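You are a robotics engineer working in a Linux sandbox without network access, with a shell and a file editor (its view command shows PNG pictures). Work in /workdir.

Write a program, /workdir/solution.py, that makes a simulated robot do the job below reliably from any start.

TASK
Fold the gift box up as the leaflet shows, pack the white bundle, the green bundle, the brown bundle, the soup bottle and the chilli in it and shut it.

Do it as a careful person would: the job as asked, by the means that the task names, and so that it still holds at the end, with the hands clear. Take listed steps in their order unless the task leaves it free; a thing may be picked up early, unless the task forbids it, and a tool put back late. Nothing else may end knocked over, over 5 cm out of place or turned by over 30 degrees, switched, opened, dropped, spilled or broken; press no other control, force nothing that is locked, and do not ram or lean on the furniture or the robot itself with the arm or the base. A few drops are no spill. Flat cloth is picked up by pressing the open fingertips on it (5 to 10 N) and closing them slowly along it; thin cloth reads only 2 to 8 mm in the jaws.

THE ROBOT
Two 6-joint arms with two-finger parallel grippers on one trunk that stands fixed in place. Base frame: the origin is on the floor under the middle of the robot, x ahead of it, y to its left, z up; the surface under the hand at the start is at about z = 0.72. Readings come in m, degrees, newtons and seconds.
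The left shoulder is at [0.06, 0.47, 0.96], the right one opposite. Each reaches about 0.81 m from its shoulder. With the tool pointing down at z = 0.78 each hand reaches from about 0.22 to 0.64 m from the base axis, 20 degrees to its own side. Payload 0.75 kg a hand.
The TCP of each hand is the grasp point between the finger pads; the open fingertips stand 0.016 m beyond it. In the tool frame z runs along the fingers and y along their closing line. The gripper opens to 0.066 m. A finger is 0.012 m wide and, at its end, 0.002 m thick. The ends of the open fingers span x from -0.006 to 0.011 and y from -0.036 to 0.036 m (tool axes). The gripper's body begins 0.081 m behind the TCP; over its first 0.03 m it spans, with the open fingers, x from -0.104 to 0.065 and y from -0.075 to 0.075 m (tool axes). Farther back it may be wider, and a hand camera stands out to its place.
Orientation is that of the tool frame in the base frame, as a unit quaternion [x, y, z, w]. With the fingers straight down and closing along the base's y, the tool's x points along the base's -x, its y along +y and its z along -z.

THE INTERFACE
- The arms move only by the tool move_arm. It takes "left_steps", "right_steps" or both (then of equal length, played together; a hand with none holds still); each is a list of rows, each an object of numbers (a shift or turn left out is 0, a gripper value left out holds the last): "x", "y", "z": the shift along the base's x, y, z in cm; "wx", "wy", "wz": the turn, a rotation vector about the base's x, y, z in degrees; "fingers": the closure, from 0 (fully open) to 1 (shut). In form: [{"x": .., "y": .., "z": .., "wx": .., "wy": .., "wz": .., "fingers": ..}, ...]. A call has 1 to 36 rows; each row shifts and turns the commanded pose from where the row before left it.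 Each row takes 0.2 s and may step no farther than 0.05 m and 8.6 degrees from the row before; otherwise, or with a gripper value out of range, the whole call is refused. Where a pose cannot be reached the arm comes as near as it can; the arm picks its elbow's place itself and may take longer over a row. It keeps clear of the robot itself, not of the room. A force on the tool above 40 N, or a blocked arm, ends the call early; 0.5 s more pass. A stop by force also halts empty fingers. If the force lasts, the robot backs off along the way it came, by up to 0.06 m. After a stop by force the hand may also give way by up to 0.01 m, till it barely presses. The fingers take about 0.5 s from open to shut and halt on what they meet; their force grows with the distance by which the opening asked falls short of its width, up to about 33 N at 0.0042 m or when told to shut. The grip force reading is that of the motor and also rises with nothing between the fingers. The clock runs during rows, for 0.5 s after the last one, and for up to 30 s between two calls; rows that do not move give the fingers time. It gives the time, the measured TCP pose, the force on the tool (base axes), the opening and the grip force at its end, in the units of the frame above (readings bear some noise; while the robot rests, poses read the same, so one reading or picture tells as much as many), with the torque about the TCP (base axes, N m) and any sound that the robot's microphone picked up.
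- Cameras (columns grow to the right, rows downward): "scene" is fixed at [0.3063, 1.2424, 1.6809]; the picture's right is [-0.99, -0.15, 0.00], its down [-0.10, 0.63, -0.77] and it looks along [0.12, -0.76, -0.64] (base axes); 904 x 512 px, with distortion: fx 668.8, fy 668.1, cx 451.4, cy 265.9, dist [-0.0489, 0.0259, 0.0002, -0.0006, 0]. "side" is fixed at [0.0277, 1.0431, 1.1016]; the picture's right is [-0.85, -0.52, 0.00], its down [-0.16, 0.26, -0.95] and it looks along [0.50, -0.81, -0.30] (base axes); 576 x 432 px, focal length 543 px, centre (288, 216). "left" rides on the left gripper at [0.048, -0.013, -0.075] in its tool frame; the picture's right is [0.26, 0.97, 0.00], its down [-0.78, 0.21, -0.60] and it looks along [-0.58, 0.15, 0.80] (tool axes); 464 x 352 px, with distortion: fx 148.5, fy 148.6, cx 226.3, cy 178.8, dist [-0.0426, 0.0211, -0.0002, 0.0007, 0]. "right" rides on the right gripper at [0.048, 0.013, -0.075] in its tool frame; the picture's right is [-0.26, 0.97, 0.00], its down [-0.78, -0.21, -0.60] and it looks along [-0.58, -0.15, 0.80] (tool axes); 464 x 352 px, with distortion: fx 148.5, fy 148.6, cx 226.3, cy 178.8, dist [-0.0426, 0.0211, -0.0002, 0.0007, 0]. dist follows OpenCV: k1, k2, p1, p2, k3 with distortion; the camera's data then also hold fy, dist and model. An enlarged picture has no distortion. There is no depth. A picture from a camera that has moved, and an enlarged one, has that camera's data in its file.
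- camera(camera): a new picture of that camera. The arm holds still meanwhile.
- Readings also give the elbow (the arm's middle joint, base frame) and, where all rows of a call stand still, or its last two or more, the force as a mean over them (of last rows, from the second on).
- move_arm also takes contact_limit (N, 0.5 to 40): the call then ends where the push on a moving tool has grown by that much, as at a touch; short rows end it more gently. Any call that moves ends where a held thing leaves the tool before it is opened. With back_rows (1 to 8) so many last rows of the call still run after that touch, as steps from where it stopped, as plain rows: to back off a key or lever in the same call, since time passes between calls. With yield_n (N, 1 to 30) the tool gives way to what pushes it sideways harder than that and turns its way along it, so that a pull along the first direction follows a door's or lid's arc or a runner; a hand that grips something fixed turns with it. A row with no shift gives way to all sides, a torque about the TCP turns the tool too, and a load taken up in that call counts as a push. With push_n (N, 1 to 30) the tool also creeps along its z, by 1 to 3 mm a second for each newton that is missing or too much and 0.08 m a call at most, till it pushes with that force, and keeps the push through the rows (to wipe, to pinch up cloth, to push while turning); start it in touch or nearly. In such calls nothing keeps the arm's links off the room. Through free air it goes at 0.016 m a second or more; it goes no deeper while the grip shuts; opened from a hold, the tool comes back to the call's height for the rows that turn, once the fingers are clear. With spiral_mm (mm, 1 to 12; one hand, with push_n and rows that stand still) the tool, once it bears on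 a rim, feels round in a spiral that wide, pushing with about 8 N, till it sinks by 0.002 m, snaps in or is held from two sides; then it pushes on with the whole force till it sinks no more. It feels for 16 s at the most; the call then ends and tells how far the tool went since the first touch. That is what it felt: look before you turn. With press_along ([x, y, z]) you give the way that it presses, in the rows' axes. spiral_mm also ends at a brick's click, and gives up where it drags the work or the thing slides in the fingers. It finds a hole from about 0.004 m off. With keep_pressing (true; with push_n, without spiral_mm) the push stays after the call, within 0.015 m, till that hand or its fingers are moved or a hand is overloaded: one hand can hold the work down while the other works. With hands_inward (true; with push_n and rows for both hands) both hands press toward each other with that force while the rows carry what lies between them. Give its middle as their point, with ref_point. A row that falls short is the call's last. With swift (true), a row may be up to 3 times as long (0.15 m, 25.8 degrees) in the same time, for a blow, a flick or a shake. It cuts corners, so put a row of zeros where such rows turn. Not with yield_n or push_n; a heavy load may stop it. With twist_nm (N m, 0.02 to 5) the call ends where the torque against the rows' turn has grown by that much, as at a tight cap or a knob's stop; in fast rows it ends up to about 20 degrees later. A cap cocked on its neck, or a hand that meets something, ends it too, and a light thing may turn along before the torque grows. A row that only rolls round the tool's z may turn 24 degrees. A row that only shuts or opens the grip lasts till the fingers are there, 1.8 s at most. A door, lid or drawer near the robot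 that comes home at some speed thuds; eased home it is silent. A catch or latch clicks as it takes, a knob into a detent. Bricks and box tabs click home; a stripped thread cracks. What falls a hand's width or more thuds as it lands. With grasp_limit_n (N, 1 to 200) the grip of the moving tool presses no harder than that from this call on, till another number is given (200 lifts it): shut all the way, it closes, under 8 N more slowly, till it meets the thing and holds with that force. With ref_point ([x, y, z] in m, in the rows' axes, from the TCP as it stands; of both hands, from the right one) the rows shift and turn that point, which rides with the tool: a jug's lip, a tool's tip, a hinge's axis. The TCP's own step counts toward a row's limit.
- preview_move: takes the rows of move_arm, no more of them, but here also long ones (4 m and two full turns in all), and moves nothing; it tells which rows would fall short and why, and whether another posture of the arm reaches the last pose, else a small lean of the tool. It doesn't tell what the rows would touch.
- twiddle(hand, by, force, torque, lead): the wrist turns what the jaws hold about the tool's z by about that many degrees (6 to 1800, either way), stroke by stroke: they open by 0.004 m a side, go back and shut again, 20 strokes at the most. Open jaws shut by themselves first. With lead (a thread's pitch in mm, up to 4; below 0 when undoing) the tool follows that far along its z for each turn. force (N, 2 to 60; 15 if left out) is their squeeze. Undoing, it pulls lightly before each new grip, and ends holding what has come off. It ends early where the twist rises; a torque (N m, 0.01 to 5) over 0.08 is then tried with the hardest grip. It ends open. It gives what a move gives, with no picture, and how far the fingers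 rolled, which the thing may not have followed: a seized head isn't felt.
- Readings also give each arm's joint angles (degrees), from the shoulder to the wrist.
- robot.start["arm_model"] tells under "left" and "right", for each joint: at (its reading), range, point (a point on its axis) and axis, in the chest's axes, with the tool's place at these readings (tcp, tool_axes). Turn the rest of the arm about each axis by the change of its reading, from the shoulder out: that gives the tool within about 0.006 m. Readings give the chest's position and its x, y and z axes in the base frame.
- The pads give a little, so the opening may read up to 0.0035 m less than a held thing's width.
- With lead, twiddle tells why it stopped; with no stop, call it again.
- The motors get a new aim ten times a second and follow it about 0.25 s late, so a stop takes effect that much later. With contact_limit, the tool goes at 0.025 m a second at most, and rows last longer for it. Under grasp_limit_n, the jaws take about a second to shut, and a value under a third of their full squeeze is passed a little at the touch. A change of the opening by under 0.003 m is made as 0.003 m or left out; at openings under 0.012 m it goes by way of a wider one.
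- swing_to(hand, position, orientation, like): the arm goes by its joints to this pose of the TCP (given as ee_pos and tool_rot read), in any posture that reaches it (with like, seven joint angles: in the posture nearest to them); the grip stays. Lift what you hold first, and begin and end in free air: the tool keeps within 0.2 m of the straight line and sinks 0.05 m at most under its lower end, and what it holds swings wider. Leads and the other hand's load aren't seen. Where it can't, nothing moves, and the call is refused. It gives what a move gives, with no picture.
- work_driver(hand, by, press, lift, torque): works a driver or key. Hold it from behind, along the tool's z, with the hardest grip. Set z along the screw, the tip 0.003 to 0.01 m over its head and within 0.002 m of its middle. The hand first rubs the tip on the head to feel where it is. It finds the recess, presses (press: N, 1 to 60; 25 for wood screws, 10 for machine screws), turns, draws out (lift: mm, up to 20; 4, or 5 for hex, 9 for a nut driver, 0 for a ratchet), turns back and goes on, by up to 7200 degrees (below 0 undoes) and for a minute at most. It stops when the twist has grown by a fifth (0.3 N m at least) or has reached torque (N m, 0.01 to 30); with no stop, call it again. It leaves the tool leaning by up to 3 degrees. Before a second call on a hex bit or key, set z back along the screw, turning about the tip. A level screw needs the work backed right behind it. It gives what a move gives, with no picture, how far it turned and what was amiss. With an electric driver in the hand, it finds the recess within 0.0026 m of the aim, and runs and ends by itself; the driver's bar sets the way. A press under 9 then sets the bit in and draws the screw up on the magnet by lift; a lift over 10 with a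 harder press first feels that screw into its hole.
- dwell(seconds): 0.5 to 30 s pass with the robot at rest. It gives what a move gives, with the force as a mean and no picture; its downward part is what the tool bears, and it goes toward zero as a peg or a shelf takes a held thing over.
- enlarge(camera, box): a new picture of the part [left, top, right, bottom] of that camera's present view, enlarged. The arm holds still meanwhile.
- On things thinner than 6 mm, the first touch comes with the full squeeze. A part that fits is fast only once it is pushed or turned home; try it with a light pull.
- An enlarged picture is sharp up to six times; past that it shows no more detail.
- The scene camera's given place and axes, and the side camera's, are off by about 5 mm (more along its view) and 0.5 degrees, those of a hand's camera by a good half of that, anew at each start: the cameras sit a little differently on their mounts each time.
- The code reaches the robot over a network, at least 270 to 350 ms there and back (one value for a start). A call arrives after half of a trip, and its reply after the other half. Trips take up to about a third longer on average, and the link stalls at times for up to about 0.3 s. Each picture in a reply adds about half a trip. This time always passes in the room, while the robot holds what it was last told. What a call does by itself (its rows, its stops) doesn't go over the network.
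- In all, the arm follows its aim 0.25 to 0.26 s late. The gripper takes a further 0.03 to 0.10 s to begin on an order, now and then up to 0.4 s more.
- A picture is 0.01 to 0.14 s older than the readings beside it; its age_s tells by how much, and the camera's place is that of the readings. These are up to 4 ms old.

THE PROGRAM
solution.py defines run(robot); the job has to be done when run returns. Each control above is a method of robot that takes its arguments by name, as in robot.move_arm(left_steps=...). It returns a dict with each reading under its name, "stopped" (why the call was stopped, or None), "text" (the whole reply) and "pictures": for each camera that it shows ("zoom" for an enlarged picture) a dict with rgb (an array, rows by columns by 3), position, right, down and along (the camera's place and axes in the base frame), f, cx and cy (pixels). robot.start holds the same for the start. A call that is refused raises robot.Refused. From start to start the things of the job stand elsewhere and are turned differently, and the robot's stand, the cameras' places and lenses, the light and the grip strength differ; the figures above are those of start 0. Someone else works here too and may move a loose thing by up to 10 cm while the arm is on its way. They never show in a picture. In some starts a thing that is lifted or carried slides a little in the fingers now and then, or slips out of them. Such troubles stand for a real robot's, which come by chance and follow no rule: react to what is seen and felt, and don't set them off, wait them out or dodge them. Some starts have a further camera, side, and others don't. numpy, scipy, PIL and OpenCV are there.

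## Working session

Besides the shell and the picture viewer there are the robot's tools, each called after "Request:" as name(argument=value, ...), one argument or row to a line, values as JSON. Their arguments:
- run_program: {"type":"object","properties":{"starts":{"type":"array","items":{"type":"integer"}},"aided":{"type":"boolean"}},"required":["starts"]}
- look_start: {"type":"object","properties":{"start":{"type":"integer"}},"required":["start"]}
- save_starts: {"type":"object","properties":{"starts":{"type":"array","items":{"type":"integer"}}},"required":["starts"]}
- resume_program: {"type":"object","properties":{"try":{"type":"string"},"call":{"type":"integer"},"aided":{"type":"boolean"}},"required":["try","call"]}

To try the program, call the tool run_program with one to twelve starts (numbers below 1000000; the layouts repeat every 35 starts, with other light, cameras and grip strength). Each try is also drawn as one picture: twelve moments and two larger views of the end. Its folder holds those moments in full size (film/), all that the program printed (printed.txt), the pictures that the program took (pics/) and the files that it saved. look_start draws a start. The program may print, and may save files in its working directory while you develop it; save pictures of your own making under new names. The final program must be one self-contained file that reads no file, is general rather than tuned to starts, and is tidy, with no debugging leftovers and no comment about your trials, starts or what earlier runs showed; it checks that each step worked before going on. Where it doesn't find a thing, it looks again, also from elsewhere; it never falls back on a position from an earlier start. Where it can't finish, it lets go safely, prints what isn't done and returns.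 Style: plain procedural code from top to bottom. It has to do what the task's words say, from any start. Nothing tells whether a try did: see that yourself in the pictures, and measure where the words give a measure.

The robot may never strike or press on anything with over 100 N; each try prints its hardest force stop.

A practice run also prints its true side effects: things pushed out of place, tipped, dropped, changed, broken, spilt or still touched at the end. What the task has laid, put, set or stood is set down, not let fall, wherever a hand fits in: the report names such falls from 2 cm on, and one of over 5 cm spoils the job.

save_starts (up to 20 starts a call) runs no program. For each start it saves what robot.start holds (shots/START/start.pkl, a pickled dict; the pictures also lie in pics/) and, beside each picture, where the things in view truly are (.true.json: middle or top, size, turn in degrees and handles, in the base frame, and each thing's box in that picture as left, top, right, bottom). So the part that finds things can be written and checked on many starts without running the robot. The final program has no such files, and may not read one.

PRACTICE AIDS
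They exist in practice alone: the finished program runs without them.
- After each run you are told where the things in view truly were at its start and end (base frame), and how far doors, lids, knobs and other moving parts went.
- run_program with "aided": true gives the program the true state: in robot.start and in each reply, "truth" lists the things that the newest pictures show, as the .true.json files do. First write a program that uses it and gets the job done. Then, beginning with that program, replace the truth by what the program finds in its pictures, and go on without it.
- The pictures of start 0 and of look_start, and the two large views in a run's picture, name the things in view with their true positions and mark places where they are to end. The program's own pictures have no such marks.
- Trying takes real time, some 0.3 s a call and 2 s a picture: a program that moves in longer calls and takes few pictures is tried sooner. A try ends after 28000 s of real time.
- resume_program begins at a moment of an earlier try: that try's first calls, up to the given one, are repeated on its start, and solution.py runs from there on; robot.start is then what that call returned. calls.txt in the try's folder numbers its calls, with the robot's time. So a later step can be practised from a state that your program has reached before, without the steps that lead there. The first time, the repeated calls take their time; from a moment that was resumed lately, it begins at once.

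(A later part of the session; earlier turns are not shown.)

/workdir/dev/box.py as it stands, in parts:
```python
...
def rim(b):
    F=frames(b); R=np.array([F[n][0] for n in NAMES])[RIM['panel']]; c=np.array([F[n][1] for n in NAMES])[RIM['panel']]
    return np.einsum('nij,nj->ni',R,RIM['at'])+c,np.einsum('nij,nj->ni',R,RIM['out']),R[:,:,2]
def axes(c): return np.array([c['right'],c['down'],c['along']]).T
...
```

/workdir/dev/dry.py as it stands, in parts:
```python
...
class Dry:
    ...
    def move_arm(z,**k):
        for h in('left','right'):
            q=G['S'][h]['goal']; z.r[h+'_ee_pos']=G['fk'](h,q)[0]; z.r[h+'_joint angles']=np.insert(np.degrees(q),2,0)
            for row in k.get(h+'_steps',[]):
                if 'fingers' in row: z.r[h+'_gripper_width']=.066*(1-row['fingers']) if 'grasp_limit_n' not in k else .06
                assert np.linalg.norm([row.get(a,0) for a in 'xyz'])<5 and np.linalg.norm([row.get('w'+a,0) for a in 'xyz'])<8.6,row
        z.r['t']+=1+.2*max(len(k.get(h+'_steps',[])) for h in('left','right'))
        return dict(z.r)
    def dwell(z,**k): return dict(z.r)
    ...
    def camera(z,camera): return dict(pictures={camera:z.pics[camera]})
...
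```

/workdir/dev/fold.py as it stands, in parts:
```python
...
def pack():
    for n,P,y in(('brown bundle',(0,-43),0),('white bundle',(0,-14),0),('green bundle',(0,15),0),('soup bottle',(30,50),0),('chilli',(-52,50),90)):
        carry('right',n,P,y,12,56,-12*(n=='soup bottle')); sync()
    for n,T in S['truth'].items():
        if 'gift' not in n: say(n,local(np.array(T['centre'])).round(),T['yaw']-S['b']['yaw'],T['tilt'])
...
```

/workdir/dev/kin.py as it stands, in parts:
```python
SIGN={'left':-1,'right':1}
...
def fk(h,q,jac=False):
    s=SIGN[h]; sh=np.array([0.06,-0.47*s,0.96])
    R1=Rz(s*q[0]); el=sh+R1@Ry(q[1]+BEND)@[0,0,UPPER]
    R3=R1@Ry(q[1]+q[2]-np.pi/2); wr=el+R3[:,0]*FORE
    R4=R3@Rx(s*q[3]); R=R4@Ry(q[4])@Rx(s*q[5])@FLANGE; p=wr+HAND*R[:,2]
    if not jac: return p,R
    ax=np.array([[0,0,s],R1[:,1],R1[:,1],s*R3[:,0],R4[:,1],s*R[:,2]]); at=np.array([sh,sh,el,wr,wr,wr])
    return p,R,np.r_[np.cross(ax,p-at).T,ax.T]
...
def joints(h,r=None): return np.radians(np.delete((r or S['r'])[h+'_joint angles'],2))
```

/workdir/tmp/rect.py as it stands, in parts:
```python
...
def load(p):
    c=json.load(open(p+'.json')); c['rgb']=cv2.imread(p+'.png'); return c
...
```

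View /workdir/tmp/m.png

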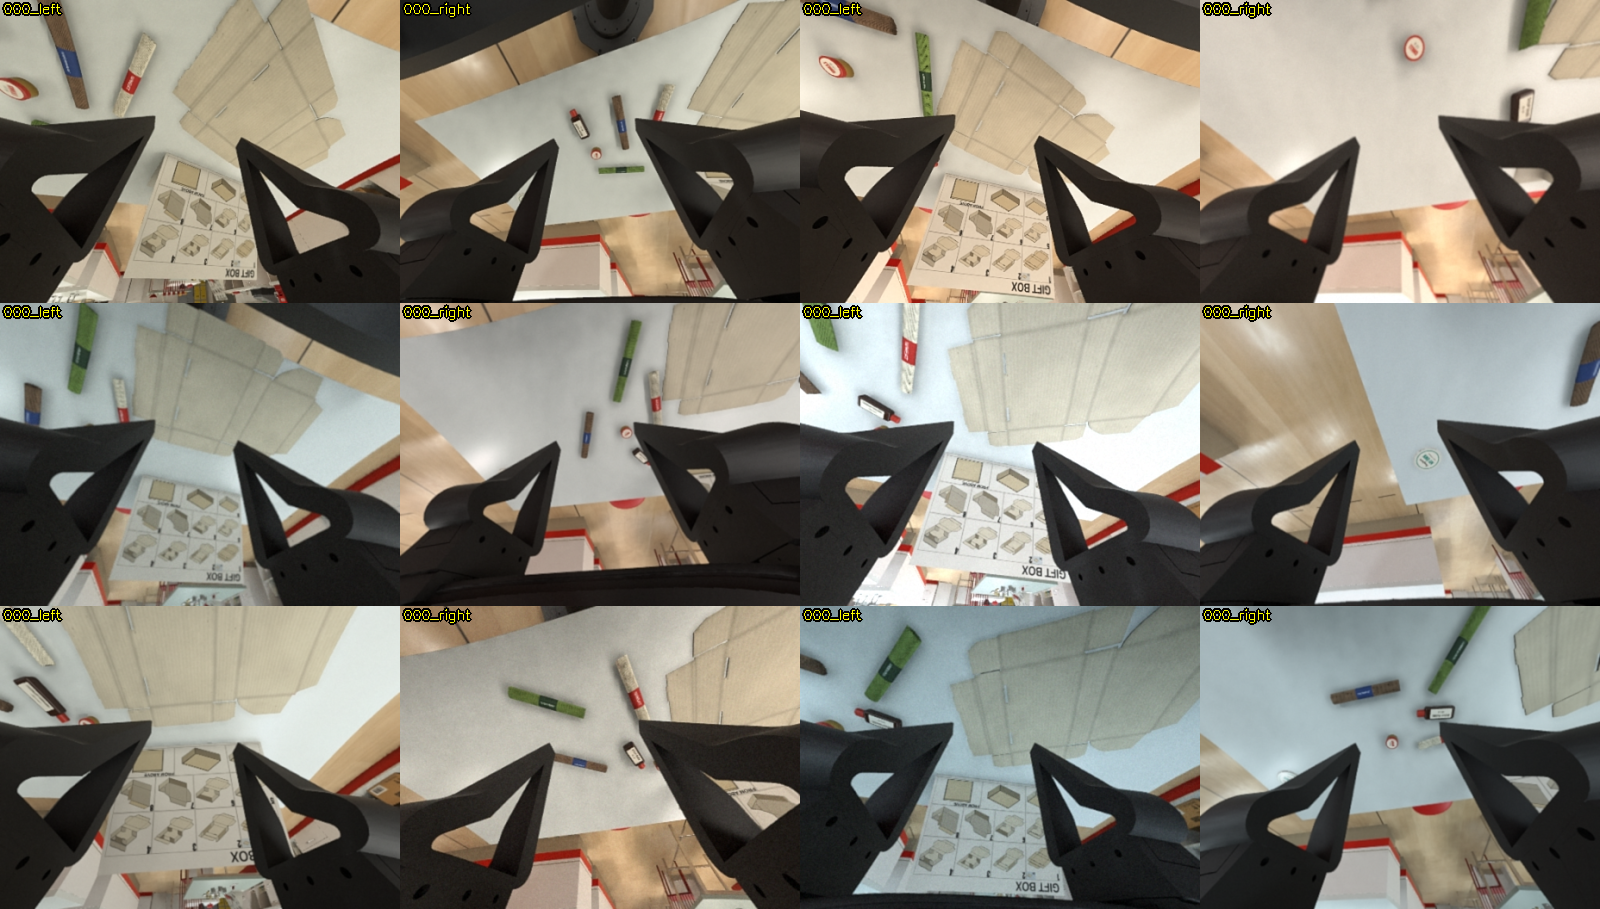

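```bash
cd /workdir/dev; python3 -c "
exec(open('lib.py').read()+open('kin.py').read())
import json
np.set_printoptions(suppress=True,linewidth=200,precision=3)
for s in range(20):
  st=pickle.load(open(f'../shots/{s}/start.pkl','rb')); T={}
  for c in st['pictures']:
    d=json.load(open(f'../shots/{s}/pics/000_{c}.true.json')); T.update({t['name']:t for t in (d if isinstance(d,list) else d['things'])})
  e=max(np.abs(fk(h,joints(h,st))[0]-st[h+'_ee_pos']).max() for h in SIGN)
  print(s,st['chest position'],st['chest axes'][0][1],'%.4f'%e,T['gift box']['foot_top_z'][0],[(int(st['pictures'][h]['f']),np.round(st[h+'_ee_pos'],2).tolist(),((np.array(st['pictures'][h]['position'])-st[h+'_ee_pos'])@fk(h,joints(h,st))[1]*1000).round().astype(int).tolist()) for h in SIGN],T['white bundle']['size'][0])
print(T.keys()); print({k:v for k,v in st['pictures']['left'].items() if k!='rgb'}); print([k for k in st])
d=json.load(open(f'../shots/16/pics/000_left.true.json')); print([t for t in d if t['name']=='leaflet'] if isinstance(d,list) else d.keys())
L=pickle.load(open('../runs/047_start9/log.pkl','rb')); print(pickle.loads(L[-1]['S'])['truth']['leaflet']); print(L[5]['r']['text'][:1200]); print(L[5]['r'].keys())
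"
```

```text
0 [-0.0, -0.0002, 0.96] -0.0004 0.0008 0.72 [(148, [0.4, 0.12, 0.96], [48, -13, -74]), (148, [0.32, -0.14, 1.02], [49, 13, -74])] 0.17
1 [-0.0, -0.0001, 0.9601] -0.0004 0.0005 0.72 [(148, [0.35, 0.04, 1.0], [48, -13, -74]), (148, [0.43, -0.41, 1.02], [49, 14, -74])] 0.17
2 [-0.0001, 0.0, 0.96] 0.0 0.0005 0.72 [(148, [0.35, 0.07, 1.0], [47, -13, -74]), (148, [0.36, -0.28, 1.04], [49, 14, -74])] 0.17
3 [-0.0001, 0.0001, 0.9602] 0.0 0.0002 0.72 [(148, [0.39, 0.14, 0.95], [48, -13, -74]), (148, [0.31, -0.16, 1.04], [49, 14, -74])] 0.17
4 [0.0001, -0.0, 0.96] -0.0004 0.0002 0.72 [(148, [0.33, 0.13, 1.05], [48, -13, -74]), (148, [0.35, -0.23, 1.05], [49, 13, -74])] 0.17
5 [-0.0003, -0.0, 0.9598] 0.0 0.0004 0.72 [(148, [0.33, 0.12, 1.05], [48, -13, -74]), (148, [0.33, -0.13, 1.0], [49, 13, -74])] 0.17
6 [-0.0, -0.0001, 0.9601] -0.0004 0.0003 0.72 [(148, [0.33, 0.12, 1.05], [48, -13, -74]), (148, [0.37, -0.2, 1.01], [49, 14, -75])] 0.17
7 [0.0001, -0.0, 0.9601] -0.0004 0.0005 0.72 [(148, [0.39, 0.16, 0.97], [48, -13, -74]), (148, [0.42, -0.29, 0.95], [49, 13, -74])] 0.17
8 [0.0001, 0.0001, 0.9601] -0.0004 0.0005 0.72 [(148, [0.35, 0.07, 0.99], [48, -13, -74]), (148, [0.46, -0.32, 0.95], [49, 14, -74])] 0.17
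9 [-0.0001, -0.0, 0.9599] -0.0004 0.0003 0.72 [(148, [0.29, 0.02, 1.05], [47, -13, -74]), (148, [0.35, -0.34, 1.02], [49, 13, -74])] 0.17
10 [0.0, -0.0001, 0.9602] 0.0 0.0005 0.72 [(148, [0.37, 0.2, 0.97], [48, -13, -74]), (148, [0.33, -0.12, 1.01], [49, 14, -75])] 0.17
11 [-0.0002, -0.0, 0.9599] -0.0004 0.0004 0.72 [(148, [0.4, 0.11, 0.95], [47, -13, -74]), (148, [0.47, -0.36, 1.02], [49, 14, -74])] 0.17
12 [0.0001, -0.0001, 0.96] -0.0004 0.0003 0.72 [(148, [0.34, 0.1, 1.01], [48, -13, -74]), (148, [0.38, -0.23, 1.05], [48, 13, -74])] 0.17
13 [-0.0, -0.0002, 0.9601] -0.0004 0.0006 0.72 [(148, [0.38, 0.16, 0.98], [48, -13, -74]), (148, [0.33, -0.13, 1.03], [49, 14, -75])] 0.17
14 [0.0001, 0.0001, 0.96] -0.0004 0.0003 0.72 [(148, [0.39, 0.23, 0.99], [47, -13, -74]), (148, [0.36, -0.68, 1.01], [49, 13, -75])] 0.17
15 [0.0, -0.0001, 0.96] -0.0004 0.0004 0.72 [(148, [0.36, 0.21, 0.97], [48, -13, -74]), (148, [0.33, -0.12, 1.01], [49, 14, -74])] 0.17
16 [-0.0002, -0.0002, 0.96] -0.0004 0.0006 0.72 [(148, [0.45, 0.38, 0.99], [47, -13, -74]), (148, [0.35, -0.03, 0.97], [49, 13, -74])] 0.17
17 [-0.0001, 0.0001, 0.9602] -0.0004 0.0006 0.72 [(148, [0.38, 0.17, 0.97], [48, -13, -74]), (148, [0.36, -0.2, 1.01], [49, 14, -74])] 0.17
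18 [-0.0001, 0.0001, 0.96] -0.0004 0.0005 0.72 [(148, [0.35, 0.05, 0.96], [47, -13, -74]), (148, [0.41, -0.3, 1.0], [49, 14, -75])] 0.17
19 [0.0001, -0.0001, 0.96] -0.0004 0.0005 0.72 [(148, [0.36, 0.2, 0.98], [48, -13, -74]), (148, [0.32, -0.14, 1.04], [49, 13, -74])] 0.17
dict_keys(['gift box', 'white bundle', 'gift box inside', 'green bundle', 'brown bundle', 'soup bottle', 'chilli', 'gift box front wall', 'gift box wall top', 'gift box right side', 'gift box left side', 'gift box back wall', 'gift box inner wall', 'gift box right front ear', 'gift box left front ear', 'gift box right back ear'])
{'position': array([0.318, 0.191, 1.058]), 'right': array([-0.252,  0.968,  0.019]), 'down': array([0.787, 0.194, 0.586]), 'along': array([ 0.564,  0.163, -0.81 ]), 'f': 148.5, 'cx': 226.3, 'cy': 178.8, 'fy': 148.6, 'dist': array([-0.043,  0.021, -0.   ,  0.001,  0.   ]), 'model': 'radial', 'age_s': 0.039}
['stopped', 'text', 't', 'left_ee_pos', 'left_tool_rot', 'left_contact_force', 'left_wrist_torque', 'left_gripper_width', 'left_finger_force', 'left_joint angles', 'left_elbow', 'right_ee_pos', 'right_tool_rot', 'right_contact_force', 'right_wrist_torque', 'right_gripper_width', 'right_finger_force', 'right_joint angles', 'right_elbow', 'chest position', 'chest axes', 'pictures', 'arm_model']
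dict_keys(['time_s', 'things'])
{'name': 'leaflet', 'centre': [0.743, 0.067, 0.853], 'size': [0.42, 0.193, 0.265], 'yaw': -81.0, 'tilt': 0, 'foot_top_z': [0.72, 0.985]}
t: 922.1
left_ee_pos: [0.4031, -0.0161, 0.8656]
left_tool_rot: [0.001, 0.936, -0.352, 0.0]
left_contact_force: [0.0, 1.5, 2.1]
left_wrist_torque: [-0.03, 0.05, 0.0]
left_gripper_width: 0.0
left_finger_force: 24.8
left_joint angles: [45.9, 37.7, 0.0, 81.1, 46.8, 39.0, 14.1]
left_elbow: [0.2201, 0.304, 1.1611]
right_ee_pos: [0.4027, -0.1457, 0.7882]
right_tool_rot: [-0.061, 0.953, 0.296, 0.012]
right_contact_force: [-2.4, -3.1, 16.6]
right_wrist_torque: [0.14, 0.13, 0.07]
right_gripper_width: 0.0
right_finger_force: 19.7
right_joint angles: [31.5, 32.3, 0.0, 107.3, 57.1, 35.7, -22.4]
right_elbow: [0.2398, -0.3601, 1.1822]
left joints allow a turn about the tool's z of: [190.0, -160.0]
chest position: [-0.0004, -0.0, 0.9599]
chest axes: [[1.0, 0.0, 0.0003], [0.0, 1.0, 0.0], [-0.0003, 0.0, 1.0]]
dict_keys(['stopped', 'text', 't', 'left_ee_pos', 'left_tool_rot', 'left_contact_force', 'left_wrist_torque', 'left_gripper_width', 'left_finger_force', 'left_joint angles', 'left_elbow', 'right_ee_pos', 'right_tool_rot', 'right_contact_force', 'right_wrist_torque', 'right_gripper_width', 'right_finger_force', 'right_joint angles', 'right_elbow', "left joints allow a turn about the tool's z of", 'chest position', 'chest axes'])
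```

```bash
mkdir -p /workdir/src && cd /workdir/src && cat > a_arms.py <<'E'
"""Fold the gift box, pack the five things in it and shut it.

Lengths are in mm, angles in degrees and forces in N. The table frame is the base frame with z = 0
on the table. The box frame lies under the middle of the box's floor, with u along the front wall
and v toward the lid. Card springs back, so every crease is first folded well past its final angle.
"""
import itertools
import re

import cv2
import numpy as np
from scipy.optimize import least_squares
from scipy.spatial.transform import Rotation

# What is known so far: the robot, its last reply, each arm, the box and the things to pack.
state = {}


class Trouble(Exception):
    """A step did not work."""


def require(condition, complaint):
    if not condition:
        raise Trouble(complaint)


# ---------------------------------------------------------------------------------------- geometry

UP = np.array([0.0, 0.0, 1.0])
DOWN = np.diag([-1.0, 1.0, -1.0])


def rx(angle):
    c, s = np.cos(np.radians(angle)), np.sin(np.radians(angle))
    return np.array([[1, 0, 0], [0, c, -s], [0, s, c]])


def ry(angle):
    c, s = np.cos(np.radians(angle)), np.sin(np.radians(angle))
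    return np.array([[c, 0, s], [0, 1, 0], [-s, 0, c]])


def rz(angle):
    c, s = np.cos(np.radians(angle)), np.sin(np.radians(angle))
    return np.array([[c, -s, 0], [s, c, 0], [0, 0, 1]])


def matrix(turn):
    return Rotation.from_rotvec(np.radians(turn)).as_matrix()


def turn_of(R):
    return Rotation.from_matrix(R).as_rotvec(degrees=True)


def length(vector):
    return np.linalg.norm(vector, axis=-1)


def pointing(heading, lean_u=0, lean_v=0):
    """Fingers down and closing along v, then turned by heading, the wrist leaning toward u and v."""
    return matrix([-lean_v, lean_u, 0]) @ rz(heading) @ DOWN


def box_frame():
    box = state["box"]
    return rz(box["yaw"]), np.array([box["x"], box["y"], 0])


def in_box_frame(point):
    axes, origin = box_frame()
    return (point - origin) @ axes


# -------------------------------------------------------------------------------------------- arms

HANDS = {"left": -1, "right": 1}
TABLE_HEIGHT = 720
UPPER_ARM, FOREARM, HAND, ELBOW_KINK = 305.85, 300.0, 199.7, 11.227
LIMITS = np.array([[-175, 175], [-104, 70], [2, 178], [-175, 175], [-105, 126], [-175, 175]])
STIFFNESS = np.array([43, 265, 227, 78, 37, 10.4]) * 1000  # N mm per radian
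TIP = np.array([3.0, 0.0, 16.0])  # the point between the fingertips, from the TCP
OPEN = 66
FULL_GRIP = 200
# Corners of the gripper's body and of its cameras, from the tip, in tool axes.
HULL = np.array([(x, side * y, z) for side in (-1, 1) for x, y, z in (
    (22, 75, -97), (-22, 75, -97), (22, 75, -130), (-22, 75, -130),
    (65, 22, -91), (-104, 25, -97), (-120, 25, -130))])


def shoulder(hand):
    return np.array([60.0, -470.0 * HANDS[hand], 960.0 - TABLE_HEIGHT])


def forward(hand, q):
    """The TCP's place, the tool's axes and the Jacobian at the joint angles q."""
    s = HANDS[hand]
    R1 = rz(s * q[0])
    R3 = R1 @ ry(q[1] + q[2] - 90)
    R4 = R3 @ rx(s * q[3])
    R = R4 @ ry(q[4]) @ rx(s * q[5]) @ ry(90)
    base = shoulder(hand)
    elbow = base + R1 @ ry(q[1] + ELBOW_KINK) @ UP * UPPER_ARM
    wrist = elbow + R3[:, 0] * FOREARM
    p = wrist + R[:, 2] * HAND
    axes = np.array([s * UP, R1[:, 1], R1[:, 1], s * R3[:, 0], R4[:, 1], s * R[:, 2]])
    pivots = np.array([base, base, elbow, wrist, wrist, wrist])
    return p, R, np.r_[np.cross(axes, p - pivots).T, axes.T]


def inverse(hand, p, R):
    """The joint angles for a pose of the TCP, or None if it is too far."""
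    s = HANDS[hand]
    wrist = p - HAND * R[:, 2] - shoulder(hand)
    c = (wrist @ wrist - UPPER_ARM ** 2 - FOREARM ** 2) / (2 * UPPER_ARM * FOREARM)
    if abs(c) > 1:
        return None
    inward = np.arctan2(FOREARM * np.sqrt(1 - c * c), UPPER_ARM + FOREARM * c)
    q1 = np.degrees(np.arctan2(wrist[1], wrist[0]))
    q2 = np.degrees(np.arctan2(length(wrist[:2]), wrist[2]) - inward) - ELBOW_KINK
    q3 = np.degrees(np.arccos(c)) + ELBOW_KINK
    M = (rz(q1) @ ry(q2 + q3 - 90)).T @ R @ ry(-90)
    q4, q5, q6 = np.degrees([np.arctan2(M[1, 0], -M[2, 0]), np.arccos(np.clip(M[0, 0], -1, 1)),
                             np.arctan2(M[0, 1], M[0, 2])])
    return np.array([s * q1, q2, q3, s * q4, q5, s * q6])


def levers(hand, q):
    """The level distances (m) from each joint's axis to the TCP and to the wrist."""
    _, R, J = forward(hand, q)
    return J[2] / 1000, (J[2] - HAND * np.cross(J[3:].T, R[:, 2])[:, 2]) / 1000


def misreading(hand, q, errors):
    """How far the joints truly lie from their readings: fixed offsets, and flex under the weight."""
    tool, wrist = levers(hand, q)
    return errors[:6] + np.r_[0, errors[6:10] * [wrist[1], wrist[2], tool[3], tool[4]], 0]


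def lead(hand, q, load):
    """How far the command must lead each joint to bear the weight and a load, and its friction."""
    tool, wrist = levers(hand, q)
    _, R, J = forward(hand, q)
    torque = J.T @ np.r_[load[:3], load[3:] + np.cross(R @ TIP, load[:3])]
    sag = [0, 2.7 * wrist[1], 2.37 * wrist[2] - 0.56 * tool[2], 2.9 * tool[3], 4.5 * tool[4], 0]
    friction = [0.34, 1.55 * abs(wrist[1]), 0.19 + 0.87 * abs(wrist[2]), 0.16, 0.09, 0.32]
    return sag + np.degrees(torque / STIFFNESS), np.array(friction)


def joints(hand):
    """The joint readings, refined with the TCP's finer reading."""
    reply = state["reply"]
    q = np.delete(reply[hand + "_joint angles"], 2).astype(float)
    p, _, J = forward(hand, q)
    miss = np.array(reply[hand + "_ee_pos"]) * 1000 - TABLE_HEIGHT * UP - p
    q[:3] += np.degrees(np.linalg.lstsq(J[:3, :3], miss, rcond=0.05)[0])
    return q


def opening(hand):
    return state["reply"][hand + "_gripper_width"] * 1000


def tip_pose(hand, q):
    """Where the tip truly is when the joints read q."""
    p, R, _ = forward(hand, q + misreading(hand, q, state[hand]["errors"]))
    return p + R @ TIP, R


def finger(hand, y=0):
    """The point y along the closing line from the tip, in the box frame."""
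    p, R = tip_pose(hand, joints(hand))
    return in_box_frame(p + R[:, 1] * y)


def solve(hand, p, R):
    """The readings at which the tip truly has this pose, or None."""
    q = inverse(hand, p - R @ TIP, R)
    if q is None:
        return None
    errors = state[hand]["errors"]
    q = q - misreading(hand, q - misreading(hand, q, errors), errors)
    within = (q > LIMITS[:, 0] + 1.5).all() and (q < LIMITS[:, 1] - 1.5).all()
    return q if within and q[4] > 7 else None


def over(point, R, width=None):
    """An aim for the tip, in the table frame."""
    return dict(p=np.array(point, float), R=R, width=width, load=np.zeros(6))


def at(point, R, width=None, y=0, push=(0, 0, 0)):
    """An aim in the box frame for the point y along the closing line, pushing there with a force."""
    axes, origin = box_frame()
    R, push = axes @ R, axes @ push
    arm = R[:, 1] * y
    return dict(p=origin + axes @ point - arm, R=R, width=width, load=np.r_[push, np.cross(arm, push)])


def send(hand, rows, **options):
    state["reply"] = state["robot"].move_arm(**{hand + "_steps": rows}, **options)
    state["clicks"] += state["reply"]["text"].count("click")
    return state["reply"]


def wait(seconds):
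    state["reply"] = state["robot"].dwell(seconds=seconds)
    state["clicks"] += state["reply"]["text"].count("click")


def start_afresh(hand):
    """Take the arm as it stands, as the robot does after a stop."""
    q = joints(hand)
    load = np.zeros(6)
    state[hand].update(goal=q, command=q + 0.6 * lead(hand, q, load)[0], load=load, moves=0)


def play(hand, path, free):
    """Drive through a path of (joints, load, width). A move through free air also learns its miss."""
    arm = state[hand]
    last = joints(hand) if free and not arm["load"].any() else arm["goal"]
    ahead, friction = lead(hand, last, arm["load"])
    side = np.clip((arm["command"] - last - ahead) / friction, -1, 1)
    p, R, _ = forward(hand, arm["command"])
    path = [(last, arm["load"], arm["width"])] + path
    rows, reached = [], []
    for i, (q, load, width) in enumerate(path):
        ahead, friction = lead(hand, q, load)
        side = np.clip(side + (path[max(i, 1)][0] - path[max(i, 1) - 1][0]) / 0.02, -1, 1)
        command = np.clip(q + ahead + side * friction, LIMITS[:, 0] + 0.5, LIMITS[:, 1] - 0.5)
        next_p, next_R, _ = forward(hand, command)
        step = np.r_[(next_p - p) / 10, turn_of(next_R @ R.T)]
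        parts = int(max(length(step[:3]) / 4.9, length(step[3:]) / 8.5)) + 1
        row = dict(zip(("x", "y", "z", "wx", "wy", "wz"), map(float, step / parts)))
        if width != arm["width"]:
            row["fingers"] = float(np.clip(1 - width / OPEN, 0, 1))
        rows += [row] * parts
        reached += [i] * parts
        p, R = next_p, next_R
        arm.update(command=command, goal=q, load=load, width=width)
    for first in range(0, len(rows), 36):
        reply = send(hand, rows[first:first + 36])
        if reply["stopped"] or "out of reach" in reply["text"]:
            start_afresh(hand)
            require("left the tool" in reply["text"], f"the {hand} arm was stopped on its way")
            row = re.search(r"in row (\d+)", reply["text"])
            done = min(first + (int(row.group(1)) if row else 36), len(rows) - 1)
            arm["width"] = None
            return play(hand, path[reached[done]:], free)
    if free and not arm["load"].any():
        arm["command"] = command + (joints(hand) - q) * (0.35 if arm["moves"] > 1 else 0.8)
        arm["moves"] += 1


def straight_path(hand, q, load, width, aims, step, turn):
    """The path from the joints q through the aims, in steps of at most step and turn, or None."""
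    p, R = tip_pose(hand, q)
    path = []
    for aim in aims:
        shift, spin, more = aim["p"] - p, turn_of(aim["R"] @ R.T), aim["load"] - load
        wider = 0 if aim["width"] is None else aim["width"] - width
        count = int(np.ceil(max(1, length(shift) / step, length(spin) / turn, length(more[:3]) / 10)))
        for t in np.arange(1, count + 1) / count:
            before, q = q, solve(hand, p + shift * t, matrix(spin * t) @ R)
            if q is None or np.abs(q - before).max() > 90:
                return None
            path.append((q, load + more * t, width + wider * t))
        p, R, load, width = aim["p"], aim["R"], aim["load"], width + wider
    return path


def move(hand, *aims, step=30, turn=6, free=True):
    arm = state[hand]
    path = straight_path(hand, arm["goal"], arm["load"], arm["width"], aims, step, turn)
    require(path, f"the {hand} arm cannot reach where it has to go")
    play(hand, path, free)


def work(hand, *aims, step=30, turn=6):
    """A move in touch with something."""
    move(hand, *aims, step=step, turn=turn, free=False)


def swing(hand, aim):
    """Go through free air by the joints."""
    arm = state[hand]
    q = solve(hand, aim["p"], aim["R"])
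    require(q is not None, f"the {hand} arm cannot reach where it has to go")
    way = q - arm["goal"]
    count = int(max(np.abs(way) @ [1.6, 1.6, 1.2, 0.5, 0.5, 0.5], np.abs(way).max()) / 7) + 1
    width = arm["width"] if aim["width"] is None else aim["width"]
    play(hand, [(arm["goal"] + way * (i + 1) / count, np.zeros(6), width) for i in range(count)], True)


def grip(hand, width, force=FULL_GRIP):
    send(hand, [{"fingers": float(np.clip(1 - width / OPEN, 0, 1))}], grasp_limit_n=force)
    state[hand]["width"] = width


def press(hand, force, y=0):
    """Press down where the hand stands."""
    state[hand]["goal"] = joints(hand)
    R = box_frame()[0].T @ tip_pose(hand, joints(hand))[1]
    work(hand, at(finger(hand, y) - UP, R, y=y, push=-force * UP))


def rise(hand, height, width=None):
    """Stop pushing and go straight up."""
    p, R = tip_pose(hand, state[hand]["goal"])
    move(hand, over(p, R), over([p[0], p[1], max(height, p[2])], R, width))


def rest(hand):
    swing(hand, over((360, 30 - 330 * HANDS[hand], 170), pointing(45 * HANDS[hand])))


E
sed -i 's/            arm\["width"\] = None\n//' a_arms.py
cat > b_box.py <<'E'
# ----------------------------------------------------------------------------------- the box's card

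HALF_CARD = 1.5


def cut_panels():
    """Each panel of the flat blank: its parent, a point and the axis of its crease, its outline."""
    def whole(half):
        return half + [(-u, v) for u, v in half[::-1]]

    def quarter(points, s, t=1):
        return [(s * u, t * v) for u, v in points][::s * t]

    panels = {
        "floor": (None, (0, 0), (1, 0), whole([(101.5, -81.5), (101.5, 81.5)])),
        "front": ("floor", (0, -81.5), (-1, 0), whole([(104, -134.7), (104, -88), (101.5, -81.5)])),
        "top": ("front", (0, -134.7), (-1, 0), whole([(99.3, -141.5), (99.3, -134.7)])),
        "inner": ("top", (0, -141.5), (-1, 0), whole([(38.5, -193.3), (40, -196.3), (72, -196.3),
                                                      (73.5, -193.3), (96.3, -193.3), (99.3, -141.5)])),
        "back": ("floor", (0, 81.5), (1, 0), whole([(101.6, 81.5), (101.6, 134.7)])),
        "lid": ("back", (0, 134.7), (1, 0), whole([(97, 134.7), (97, 287.8)])),
        "flap": ("lid", (0, 287.8), (1, 0), whole([(92.5, 287.8), (80.7, 333)])),
    }
    side = [(101.5, -78.2), (155, -78.2), (155, 78.2), (101.5, 78.2)]
    ear = [(105.3, 78.2), (153.2, 78.2), (153.2, 119), (143, 138.7), (105.3, 138.7)]
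    wing = [(97, 141), (106, 142.5), (114, 147.5), (123, 157), (133, 171.5), (142.5, 190),
            (142.5, 264), (97, 282.5)]
    for end, s in (("far", 1), ("near", -1)):
        panels[end + " side"] = ("floor", (s * 101.5, 0), (0, -s), quarter(side, s))
        panels[end + " back ear"] = (end + " side", (s * 102, 78.2), (1, 0), quarter(ear, s))
        panels[end + " front ear"] = (end + " side", (s * 102, -78.2), (-1, 0), quarter(ear, s, -1))
        panels[end + " wing"] = ("lid", (s * 97, 0), (0, -s), quarter(wing, s))
    return {name: dict(parent=parent, hinge=np.r_[hinge, 0.0], axis=np.r_[axis, 0.0], outline=np.array(outline))
            for name, (parent, hinge, axis, outline) in panels.items()}


def mark_rims(panels):
    """Points every 5 mm round each panel: the panel's number, the point and the way out of it."""
    rims = []
    for number, panel in enumerate(panels.values()):
        for a, b in zip(panel["outline"], np.roll(panel["outline"], -1, 0)):
            count = int(length(b - a) / 5)
            du, dv = (b - a) / length(b - a)
            rims += [(number, *(a + (b - a) * (i + 0.5) / count), 0, dv, -du, 0) for i in range(count)]
    rims = np.array(rims)
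    return rims[:, 0].astype(int), rims[:, 1:4], rims[:, 4:7]


PANELS = cut_panels()
RIM_PANEL, RIM_POINT, RIM_OUTWARD = mark_rims(PANELS)


def panel_frames(box):
    """The turn and shift that take each panel from the flat blank to the table frame."""
    frames = {"floor": (rz(box["yaw"]), np.array([box["x"], box["y"], HALF_CARD]))}
    for name, panel in list(PANELS.items())[1:]:
        R, shift = frames[panel["parent"]]
        fold = matrix(panel["axis"] * box.get(name, 0))
        frames[name] = (R @ fold, shift + R @ (panel["hinge"] - fold @ panel["hinge"]))
    return frames


def rims(box):
    """The rim points in the table frame, with their ways outward and their panels' normals."""
    R, shift = (np.array(part)[RIM_PANEL] for part in zip(*panel_frames(box).values()))
    return np.einsum("nij,nj->ni", R, RIM_POINT) + shift, np.einsum("nij,nj->ni", R, RIM_OUTWARD), R[:, :, 2]


# ----------------------------------------------------------------------------------------- pictures

def note_mount(hand, picture):
    """Where the hand's camera is said to sit on the tool."""
    p, R, _ = forward(hand, joints(hand))
    place = np.array(picture["position"]) * 1000 - TABLE_HEIGHT * UP
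    state[hand]["mount"] = R.T @ (place - p), R.T @ np.c_[picture["right"], picture["down"], picture["along"]]


def placed(view, errors):
    """The view with its camera where it truly was, given the errors of the arm and the mount."""
    hand, q = view["hand"], view["joints"]
    p, R, _ = forward(hand, q + misreading(hand, q, errors))
    offset, axes = state[hand]["mount"]
    return dict(view, place=p + R @ (offset + errors[10:13]), axes=R @ matrix(errors[13:16]) @ axes)


def take_view(hand):
    wait(0.5)
    picture = state["robot"].camera(camera=hand)["pictures"][hand]
    if "mount" not in state[hand]:
        note_mount(hand, picture)
    view = dict(hand=hand, joints=joints(hand), rgb=np.asarray(picture["rgb"]),
                focus=np.array([picture["f"], picture.get("fy", picture["f"])]),
                centre=np.array([picture["cx"], picture["cy"]]), dist=picture.get("dist", np.zeros(5)))
    return placed(view, state[hand]["errors"])


def project(view, points):
    """The pixels of points in the table frame; what is far out of sight lands outside the picture."""
    rays = (points - view["place"]) @ view["axes"]
    depth = np.maximum(rays[..., 2], length(rays[..., :2]) / 2.4)
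    x, y = rays[..., 0] / depth, rays[..., 1] / depth
    k1, k2, p1, p2, k3 = view["dist"]
    r = x * x + y * y
    gain = 1 + r * (k1 + r * (k2 + r * k3))
    bent = [x * gain + 2 * p1 * x * y + p2 * (r + 2 * x * x), y * gain + p1 * (r + 2 * y * y) + 2 * p2 * x * y]
    return np.stack(bent, -1) * view["focus"] + view["centre"]


def sample(image, pixels):
    pixels = np.asarray(pixels, np.float32) - 0.5
    return cv2.remap(image, pixels[..., 0], pixels[..., 1], cv2.INTER_LINEAR)


def yellowness(view):
    """Card is yellower than the table. Also gives where the picture is light enough to tell."""
    rgb = cv2.GaussianBlur(view["rgb"].astype(np.float32), (0, 0), 0.7)
    light = rgb.mean(2)
    usable = cv2.medianBlur(light, 5) > 0.4 * np.percentile(light, 85)
    yellow = np.log((rgb[..., 0] + 0.5 * rgb[..., 1] + 10) / (1.5 * rgb[..., 2] + 10))
    return yellow, cv2.erode(usable.astype(np.float32), np.ones((3, 3)))


def cover(box, shape, to_pixels):
    """The pixels that the card covers."""
    mask = np.zeros(shape, np.uint8)
    pixels = np.round((to_pixels(rims(box)[0]) - 0.5) * 16).astype(np.int32)
    for number in range(len(PANELS)):
        cv2.fillPoly(mask, [pixels[RIM_PANEL == number]], 1, shift=4)
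    return cv2.morphologyEx(mask, cv2.MORPH_CLOSE, np.ones((3, 3))).astype(np.float32)


def fit_outline(model, spread, reaches):
    """Fit the card's outline to a picture. model(x) gives the view and the box for the unknowns x.

    spread is how far each unknown may be off and reaches how many pixels each round searches.
    Gives x, its information matrix, how many points met an edge and their share of those in sight.
    """
    x = np.zeros(len(spread))
    prior = np.diag(1 / np.array(spread, float) ** 2)
    yellow, usable = yellowness(model(x)[0])
    for reach in reaches:
        view, box = model(x)
        points, outward, normal = rims(box)
        middle = project(view, points)
        along = project(view, points + 0.1 * np.cross(normal, outward)) - middle
        across = np.c_[along[:, 1], -along[:, 0]] / (length(along)[:, None] + 1e-9)
        across *= np.sign(((project(view, points + 0.1 * outward) - middle) * across).sum(1))[:, None]
        face = np.sign(((project(view, points + 0.1 * normal) - middle) * across).sum(1))[:, None]

        def edge(x):
            view, box = model(x)
            points, _, normal = rims(box)
            return project(view, points + HALF_CARD * face * normal)

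        def lines(offsets):
            return pixels[:, None] + np.array(offsets)[:, None] * across[:, None]

        pixels = edge(x)
        covered = cover(box, yellow.shape, lambda points: project(view, points))
        in_sight = (sample(covered, lines([2, 4])).max(1) < 0.5) & (sample(usable, lines([-2, 2])).min(1) > 0.99)
        offsets = np.arange(-reach, reach + 0.1, 0.5)
        inner, outer = lines(offsets - 1.5), lines(offsets + 1.5)
        clear = in_sight[:, None] & (np.minimum(sample(usable, inner), sample(usable, outer)) > 0.99)
        strength = (np.clip(sample(yellow, inner) - sample(yellow, outer) - 0.04, 0, 0.2) * clear / 0.1) ** 2
        J = np.stack([((edge(x + 0.01 * e) - pixels) * across).sum(1) / 0.01 for e in np.eye(len(x))], 1)
        dx = np.zeros(len(x))
        for blur in np.geomspace(0.6 * reach, max(1.2, reach / 6), 12):
            pull = strength * np.exp(-0.5 * ((offsets - (J @ dx)[:, None]) / blur) ** 2)
            total = pull.sum(1)
            met = total / (total + 0.5)
            weight = met / max(1, blur / 3) ** 2
            information = J.T @ (J * weight[:, None]) + prior
            dx = np.linalg.solve(information, J.T @ (weight * (pull @ offsets) / (total + 1e-9)) - prior @ x)
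        x = x + dx
    return x, information, met.sum(), met.sum() / max(1, in_sight.sum())


def table_grid(low, high, step, height=0):
    """Points over the table; x goes along the columns and y along the rows."""
    x, y = np.meshgrid(np.arange(low[0], high[0], step), np.arange(low[1], high[1], step))
    return np.stack([x, y, np.full(x.shape, height)], -1).astype(float)


def search_box(view, box):
    """The place and turn at which the box's outline matches the view best, anywhere within reach."""
    step, half = 4, 110
    grid = table_grid((100, -400), (750, 800), step)
    pixels = project(view, grid)
    yellow, usable = (sample(image, pixels) for image in yellowness(view))
    usable = (usable > 0.99).astype(np.float32)
    around = cv2.GaussianBlur(yellow * usable, (0, 0), 3) / (cv2.GaussianBlur(usable, (0, 0), 3) + 1e-6)
    contrast = np.clip(yellow - around, -0.03, 0.03) * usable

    def cast_on_table(points):
        rays = points - view["place"]
        spots = view["place"] - rays * view["place"][2] / np.minimum(rays[:, 2:], -1)
        return (spots[:, :2] - [box["x"], box["y"]]) / step + half + 0.5

    found = []
    for yaw in range(-60, 61, 2):
        shape = cover(dict(box, yaw=yaw), (2 * half + 1,) * 2, cast_on_table)
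        match = cv2.filter2D(contrast, -1, shape - cv2.GaussianBlur(shape, (0, 0), 3), borderType=cv2.BORDER_CONSTANT)
        found.append((match.max(), yaw, *grid[np.unravel_index(match.argmax(), match.shape)][:2]))
    _, yaw, x, y = max(found)
    return dict(box, x=x, y=y, yaw=yaw)


def fit_box(view, box, reaches):
    """The box's pose and the angles of its folded panels as the view shows them, or None."""
    names = [name for name in box if name in PANELS and box[name]]
    spread = dict(x=10, y=10, yaw=3, **{name: 5 for name in names})

    def model(x):
        return view, dict(box, **{name: box[name] + change for name, change in zip(spread, x)})

    x, _, count, share = fit_outline(model, list(spread.values()), reaches)
    return model(x)[1] if count > 30 and share > 0.5 else None


def see_box(hand):
    """Measure the box from where the hand is; if it isn't where it was, search from higher up."""
    box = fit_box(take_view(hand), state["box"], (12, 5, 3))
    if box is None:
        p, R = tip_pose(hand, state[hand]["goal"])
        rise(hand, 150)
        for spot in ((420, 0), (380, 100), (350, -50)):
            swing(hand, over((spot[0], spot[1] - 110 * HANDS[hand], 280), pointing(0)))
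            view = take_view(hand)
            box = fit_box(view, search_box(view, state["box"]), (8, 5, 3))
            if box:
                break
        require(box, "the box can't be seen")
        swing(hand, over((p[0], p[1], max(p[2], 150)), R))
    state["box"] = box


def hover(hand, point, R, width=None, y=0):
    """Go to a point above the box and look, until the box is found to have stayed where it was."""
    for _ in range(4):
        aim = at(point, R, width, y)
        swing(hand, aim)
        see_box(hand)
        if length(at(point, R, width, y)["p"] - aim["p"]) < 8:
            return
    raise Trouble("the box does not stay in one place")


# -------------------------------------------------------------------------------------- calibration

# How far the errors of an arm may go: joint offsets, flex, the camera's shift and the camera's turn.
ERROR_SPREAD = np.array([1, 1, 1, 3, 3, 4, 2, 2, 4, 4, 3, 3, 3, 0.3, 0.3, 0.3])


def sight_blank(hand):
    """Measure the hand camera's pose against the flat blank, or None if it can't be made out."""
    view = take_view(hand)
    fits = []
    for box in (state["box"], search_box(view, state["box"])):
        def model(x):
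            return dict(view, place=view["place"] + x[:3], axes=matrix(x[3:]) @ view["axes"]), box

        x, information, count, share = fit_outline(model, [15] * 3 + [4] * 3, (16, 8, 4, 3))
        if count > 50 and share > 0.6:
            scatter = 0.5 * np.linalg.inv(information) + np.diag([0.4] * 3 + [0.12] * 3) ** 2
            weight = np.linalg.cholesky(np.linalg.inv(scatter)).T
            fits.append(dict(model(x)[0], rgb=None, box=box, weight=weight, count=count))
    return max(fits, key=lambda fit: fit["count"], default=None)


def misfit(sight, errors, pose):
    """How far a sight is from what the arm's errors and the blank's pose (x, y, yaw) make of it."""
    box, view = sight["box"], placed(sight, errors)
    turn = rz(box["yaw"] - pose[2])
    place = turn @ (view["place"] - [pose[0], pose[1], 0]) + [box["x"], box["y"], 0]
    return np.r_[sight["place"] - place, turn_of(sight["axes"] @ (turn @ view["axes"]).T)]


def solve_errors(rounds):
    """Fit both arms' errors to rounds of sights, the blank lying still in each. Gives the misfit."""
    def unpack(z):
        return dict(zip(HANDS, z[:32].reshape(2, 16) * ERROR_SPREAD)), z[32:].reshape(-1, 3)

    def residuals(z):
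        errors, poses = unpack(z)
        return np.concatenate([z[:32]] + [sight["weight"] @ misfit(sight, errors[sight["hand"]], pose)
                                          for sights, pose in zip(rounds, poses) for sight in sights])

    guess = [state[hand]["errors"] / ERROR_SPREAD for hand in HANDS]
    guess += [[sights[-1]["box"][key] for key in ("x", "y", "yaw")] for sights in rounds]
    result = least_squares(residuals, np.concatenate(guess), max_nfev=4)
    result = least_squares(residuals, result.x, loss="soft_l1", f_scale=2, max_nfev=8, ftol=1e-3)
    errors, poses = unpack(result.x)
    for hand in HANDS:
        state[hand]["errors"] = errors[hand]
    state["box"] = dict(zip(("x", "y", "yaw"), poses[-1]))
    return np.percentile(np.abs(result.fun[-6 * len(rounds[-1]):]), 90)


def calibrate(stands):
    """Look at the flat blank from many poses (x, y, z, heading, leans) and learn the arms' errors."""
    for _ in range(3):
        sights = []
        for hand in HANDS:
            for stand in stands[hand]:
                swing(hand, over(stand[:3], pointing(*stand[3:]), OPEN))
                sights += filter(None, [sight_blank(hand)])
            rest(hand)
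        enough = all(sum(sight["hand"] == hand for sight in sights) >= len(stands[hand]) / 2 for hand in HANDS)
        if enough and solve_errors(state["rounds"] + [sights]) < 3:
            state["rounds"].append(sights)
            return
    raise Trouble("the flat box can't be made out")


E
```

```text
(no output)
```

```bash
cd /workdir/src && cat > off.py <<'E'
import pickle,glob,json,time,sys,os
for f in sorted(glob.glob('/workdir/src/[a-e]_*.py')): exec(compile(open(f).read(),f,'exec'))
sys.path.insert(0,'/workdir/dev'); from mont import mont
np.set_printoptions(suppress=True,linewidth=200,precision=1)
def fresh():
    state.clear(); state.update(clicks=0,rounds=[],box=dict(x=380,y=220,yaw=0),things={},**{h:dict(errors=np.zeros(16),width=OPEN) for h in HANDS})
def draw(view,box,k=2,im=None,col=(0,0,255)):
    if im is None: im=cv2.resize(view['rgb'][...,::-1],None,fx=k,fy=k,interpolation=cv2.INTER_CUBIC)
    for q in project(view,rims(box)[0]): cv2.circle(im,tuple(map(int,(q*k-.5)*16)),8,col,-1,cv2.LINE_AA,4)
    return im
E
cat > t1.py <<'E'
exec(open('off.py').read())
class Fake:
    def dwell(z,**k): return z.e['r']
    def camera(z,camera): return dict(pictures=z.e['pics'])
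fo=fit_outline
def fit_outline(*a):
    r=fo(*a); Q.append('%d/%.2f'%r[2:]); return r
for s in (9,7,8):
    L=pickle.load(open(f'../runs/006_start{s}/log.pkl','rb')); fresh(); R=state['robot']=Fake(); sights=[]; t=time.time(); Q=[]
    for e in L[1:]:
        if e['pics'] and len(e['pics'])==1 and list(e['pics'])[0] in HANDS: R.e=e; sights.append(sight_blank(list(e['pics'])[0]))
    print(s,len(sights),time.time()-t,Q[1::2]); sights=[x for x in sights if x]; t=time.time()
    T={t['name']:t for t in L[0]['truth']}['gift box']; print(T['centre'],T['yaw'])
    for sub in (sights,sights[::4]):
        for h in HANDS: state[h]['errors']=np.zeros(16)
        print(len(sub),solve_errors([sub]),np.array(list(state['box'].values())),time.time()-t)
        for h in HANDS: print(h,state[h]['errors'],np.array([misfit(x,state[h]['errors'],list(state['box'].values())) for x in sights if x['hand']==h]).std(0))
E
python3 t1.py
```

```text
9 48 17.38866949081421 ['98/0.65', '78/0.56', '114/0.65', '80/0.64', '69/0.65', '95/0.66', '89/0.65', '118/0.62', '105/0.65', '107/0.68', '62/0.66', '102/0.65', '117/0.66', '30/0.60', '37/0.61', '97/0.67', '99/0.65', '63/0.65', '134/0.68', '59/0.58', '64/0.66', '53/0.62', '86/0.67', '108/0.65', '178/0.68', '183/0.69', '76/0.75', '175/0.67', '49/0.74', '148/0.71', '99/0.72', '149/0.72', '93/0.72', '82/0.76', '158/0.70', '128/0.72', '129/0.71', '141/0.73', '66/0.74', '153/0.71', '95/0.63', '180/0.69', '131/0.71', '129/0.72', '67/0.73', '153/0.69', '186/0.69', '103/0.66']
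[0.399, 0.111, 0.721] 15.0
43 1.289577924167351 [402.9 110.5  15.1] 2.501114845275879
left [-0.4 -0.2  0.4  1.3 -1.2 -0.4 -0.2  1.6  0.2  0.8  0.7 -3.2 -5.8 -0.3 -0.1  0. ] [1.7 1.8 1.  0.3 0.2 0.4]
right [-0.8 -0.3  0.4  1.1  0.1  4.3 -0.7  2.5  1.8  2.2  1.3 -0.9 -3.2  0.3  0.4  0. ] [0.9 0.7 0.7 0.2 0.2 0.2]
11 1.1273859967722664 [404.8 110.   14.9] 3.154097080230713
left [-0.4 -0.  -0.3  1.3 -1.3 -0.4 -0.2  0.6 -0.  -0.3  0.7 -1.4 -6.1 -0.1  0.2  0. ] [2.  2.  1.2 0.4 0.3 0.3]
right [-0.8  0.1 -0.1  1.2  0.3  4.3  0.2  1.1  1.5  2.2  1.6 -1.4 -1.2  0.4  0.4  0. ] [1.  0.8 0.9 0.2 0.2 0.2]
7 47 16.69072127342224 ['80/0.58', '70/0.63', '101/0.69', '73/0.69', '111/0.73', '55/0.65', '102/0.72', '99/0.65', '94/0.74', '103/0.61', '92/0.65', '86/0.66', '59/0.68', '102/0.72', '65/0.71', '73/0.71', '87/0.64', '93/0.72', '90/0.68', '64/0.74', '117/0.68', '86/0.62', '64/0.51', '42/0.62', '161/0.62', '62/0.80', '68/0.71', '86/0.71', '58/0.47', '119/0.52', '112/0.64', '58/0.74', '128/0.72', '150/0.61', '86/0.67', '76/0.60', '117/0.73', '124/0.52', '120/0.64', '62/0.69', '66/0.43', '117/0.50', '70/0.43', '116/0.47', '76/0.69', '84/0.71', '122/0.70']
[0.378, 0.171, 0.721] -6.0
36 1.7566745951411766 [376.2 169.2  -6.2] 2.1656105518341064
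left [ 0.1  0.   0.1  0.7  0.1  0.2  0.2  0.7  3.   1.9 -2.2  0.6  4.1  0.   0.1 -0. ] [0.9 0.6 0.6 0.1 0.2 0.1]
right [ 0.2 -0.3  0.6 -1.6  0.4  1.1 -0.7  1.1  2.   1.2  0.  -0.8  3.5  0.1 -0.1  0. ] [2.6 3.5 2.6 0.4 0.3 0.6]
9 0.8301273171766926 [377.2 169.8  -6.1] 2.6463682651519775
left [-0.1 -0.1  0.1  0.7  0.1  0.1  0.   0.6  2.1  0.8 -2.2  0.8  4.1 -0.   0.1 -0. ] [0.8 0.7 0.6 0.2 0.2 0.1]
right [ 0.2  0.3  0.1 -1.7  0.4  1.   0.  -0.1  3.9 -0.3 -2.5 -1.1  1.4 -0.   0.1  0. ] [2.9 4.2 3.  0.5 0.3 0.6]
8 48 16.871046543121338 ['112/0.76', '93/0.80', '180/0.78', '114/0.79', '93/0.75', '119/0.78', '118/0.81', '144/0.79', '113/0.79', '142/0.76', '112/0.74', '97/0.80', '78/0.77', '131/0.77', '172/0.76', '71/0.79', '116/0.77', '94/0.68', '97/0.64', '121/0.77', '160/0.78', '88/0.80', '55/0.46', '117/0.73', '65/0.69', '151/0.69', '174/0.74', '46/0.71', '178/0.71', '44/0.70', '187/0.74', '69/0.69', '181/0.74', '63/0.71', '77/0.71', '165/0.73', '145/0.75', '123/0.72', '175/0.74', '50/0.68', '187/0.77', '66/0.76', '155/0.72', '126/0.72', '86/0.70', '142/0.71', '87/0.70', '124/0.75']
[0.403, 0.135, 0.721] -14.0
45 1.965781315332862 [403.  130.8 -14.5] 3.3732144832611084
left [-0.7 -0.2  0.1  3.8 -0.1  0.6  0.3  1.2 -0.5  0.1 -0.9 -0.  -0.6  0.1  0.2 -0. ] [2.6 6.9 1.8 0.4 0.2 0.4]
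right [-0.5 -0.4  0.5 -0.5  1.6  1.3 -0.7  1.   0.7  3.   1.2 -2.4 -1.1  0.1 -0.4  0. ] [0.8 0.7 1.4 0.2 0.3 0.2]
12 1.613754634548365 [402.9 130.5 -14.5] 4.1119818687438965
left [-0.7 -0.2  0.2  3.7 -0.2  0.7  0.3  1.5 -0.6  0.3 -0.7 -0.1 -0.5  0.2  0.1 -0. ] [2.6 6.9 1.9 0.4 0.2 0.4]
right [-0.6 -0.4  0.4 -0.3  1.6  1.2 -1.   0.6  1.2  2.6  1.3 -2.5 -2.1  0.1 -0.5  0. ] [0.9 0.8 1.5 0.2 0.3 0.2]
```

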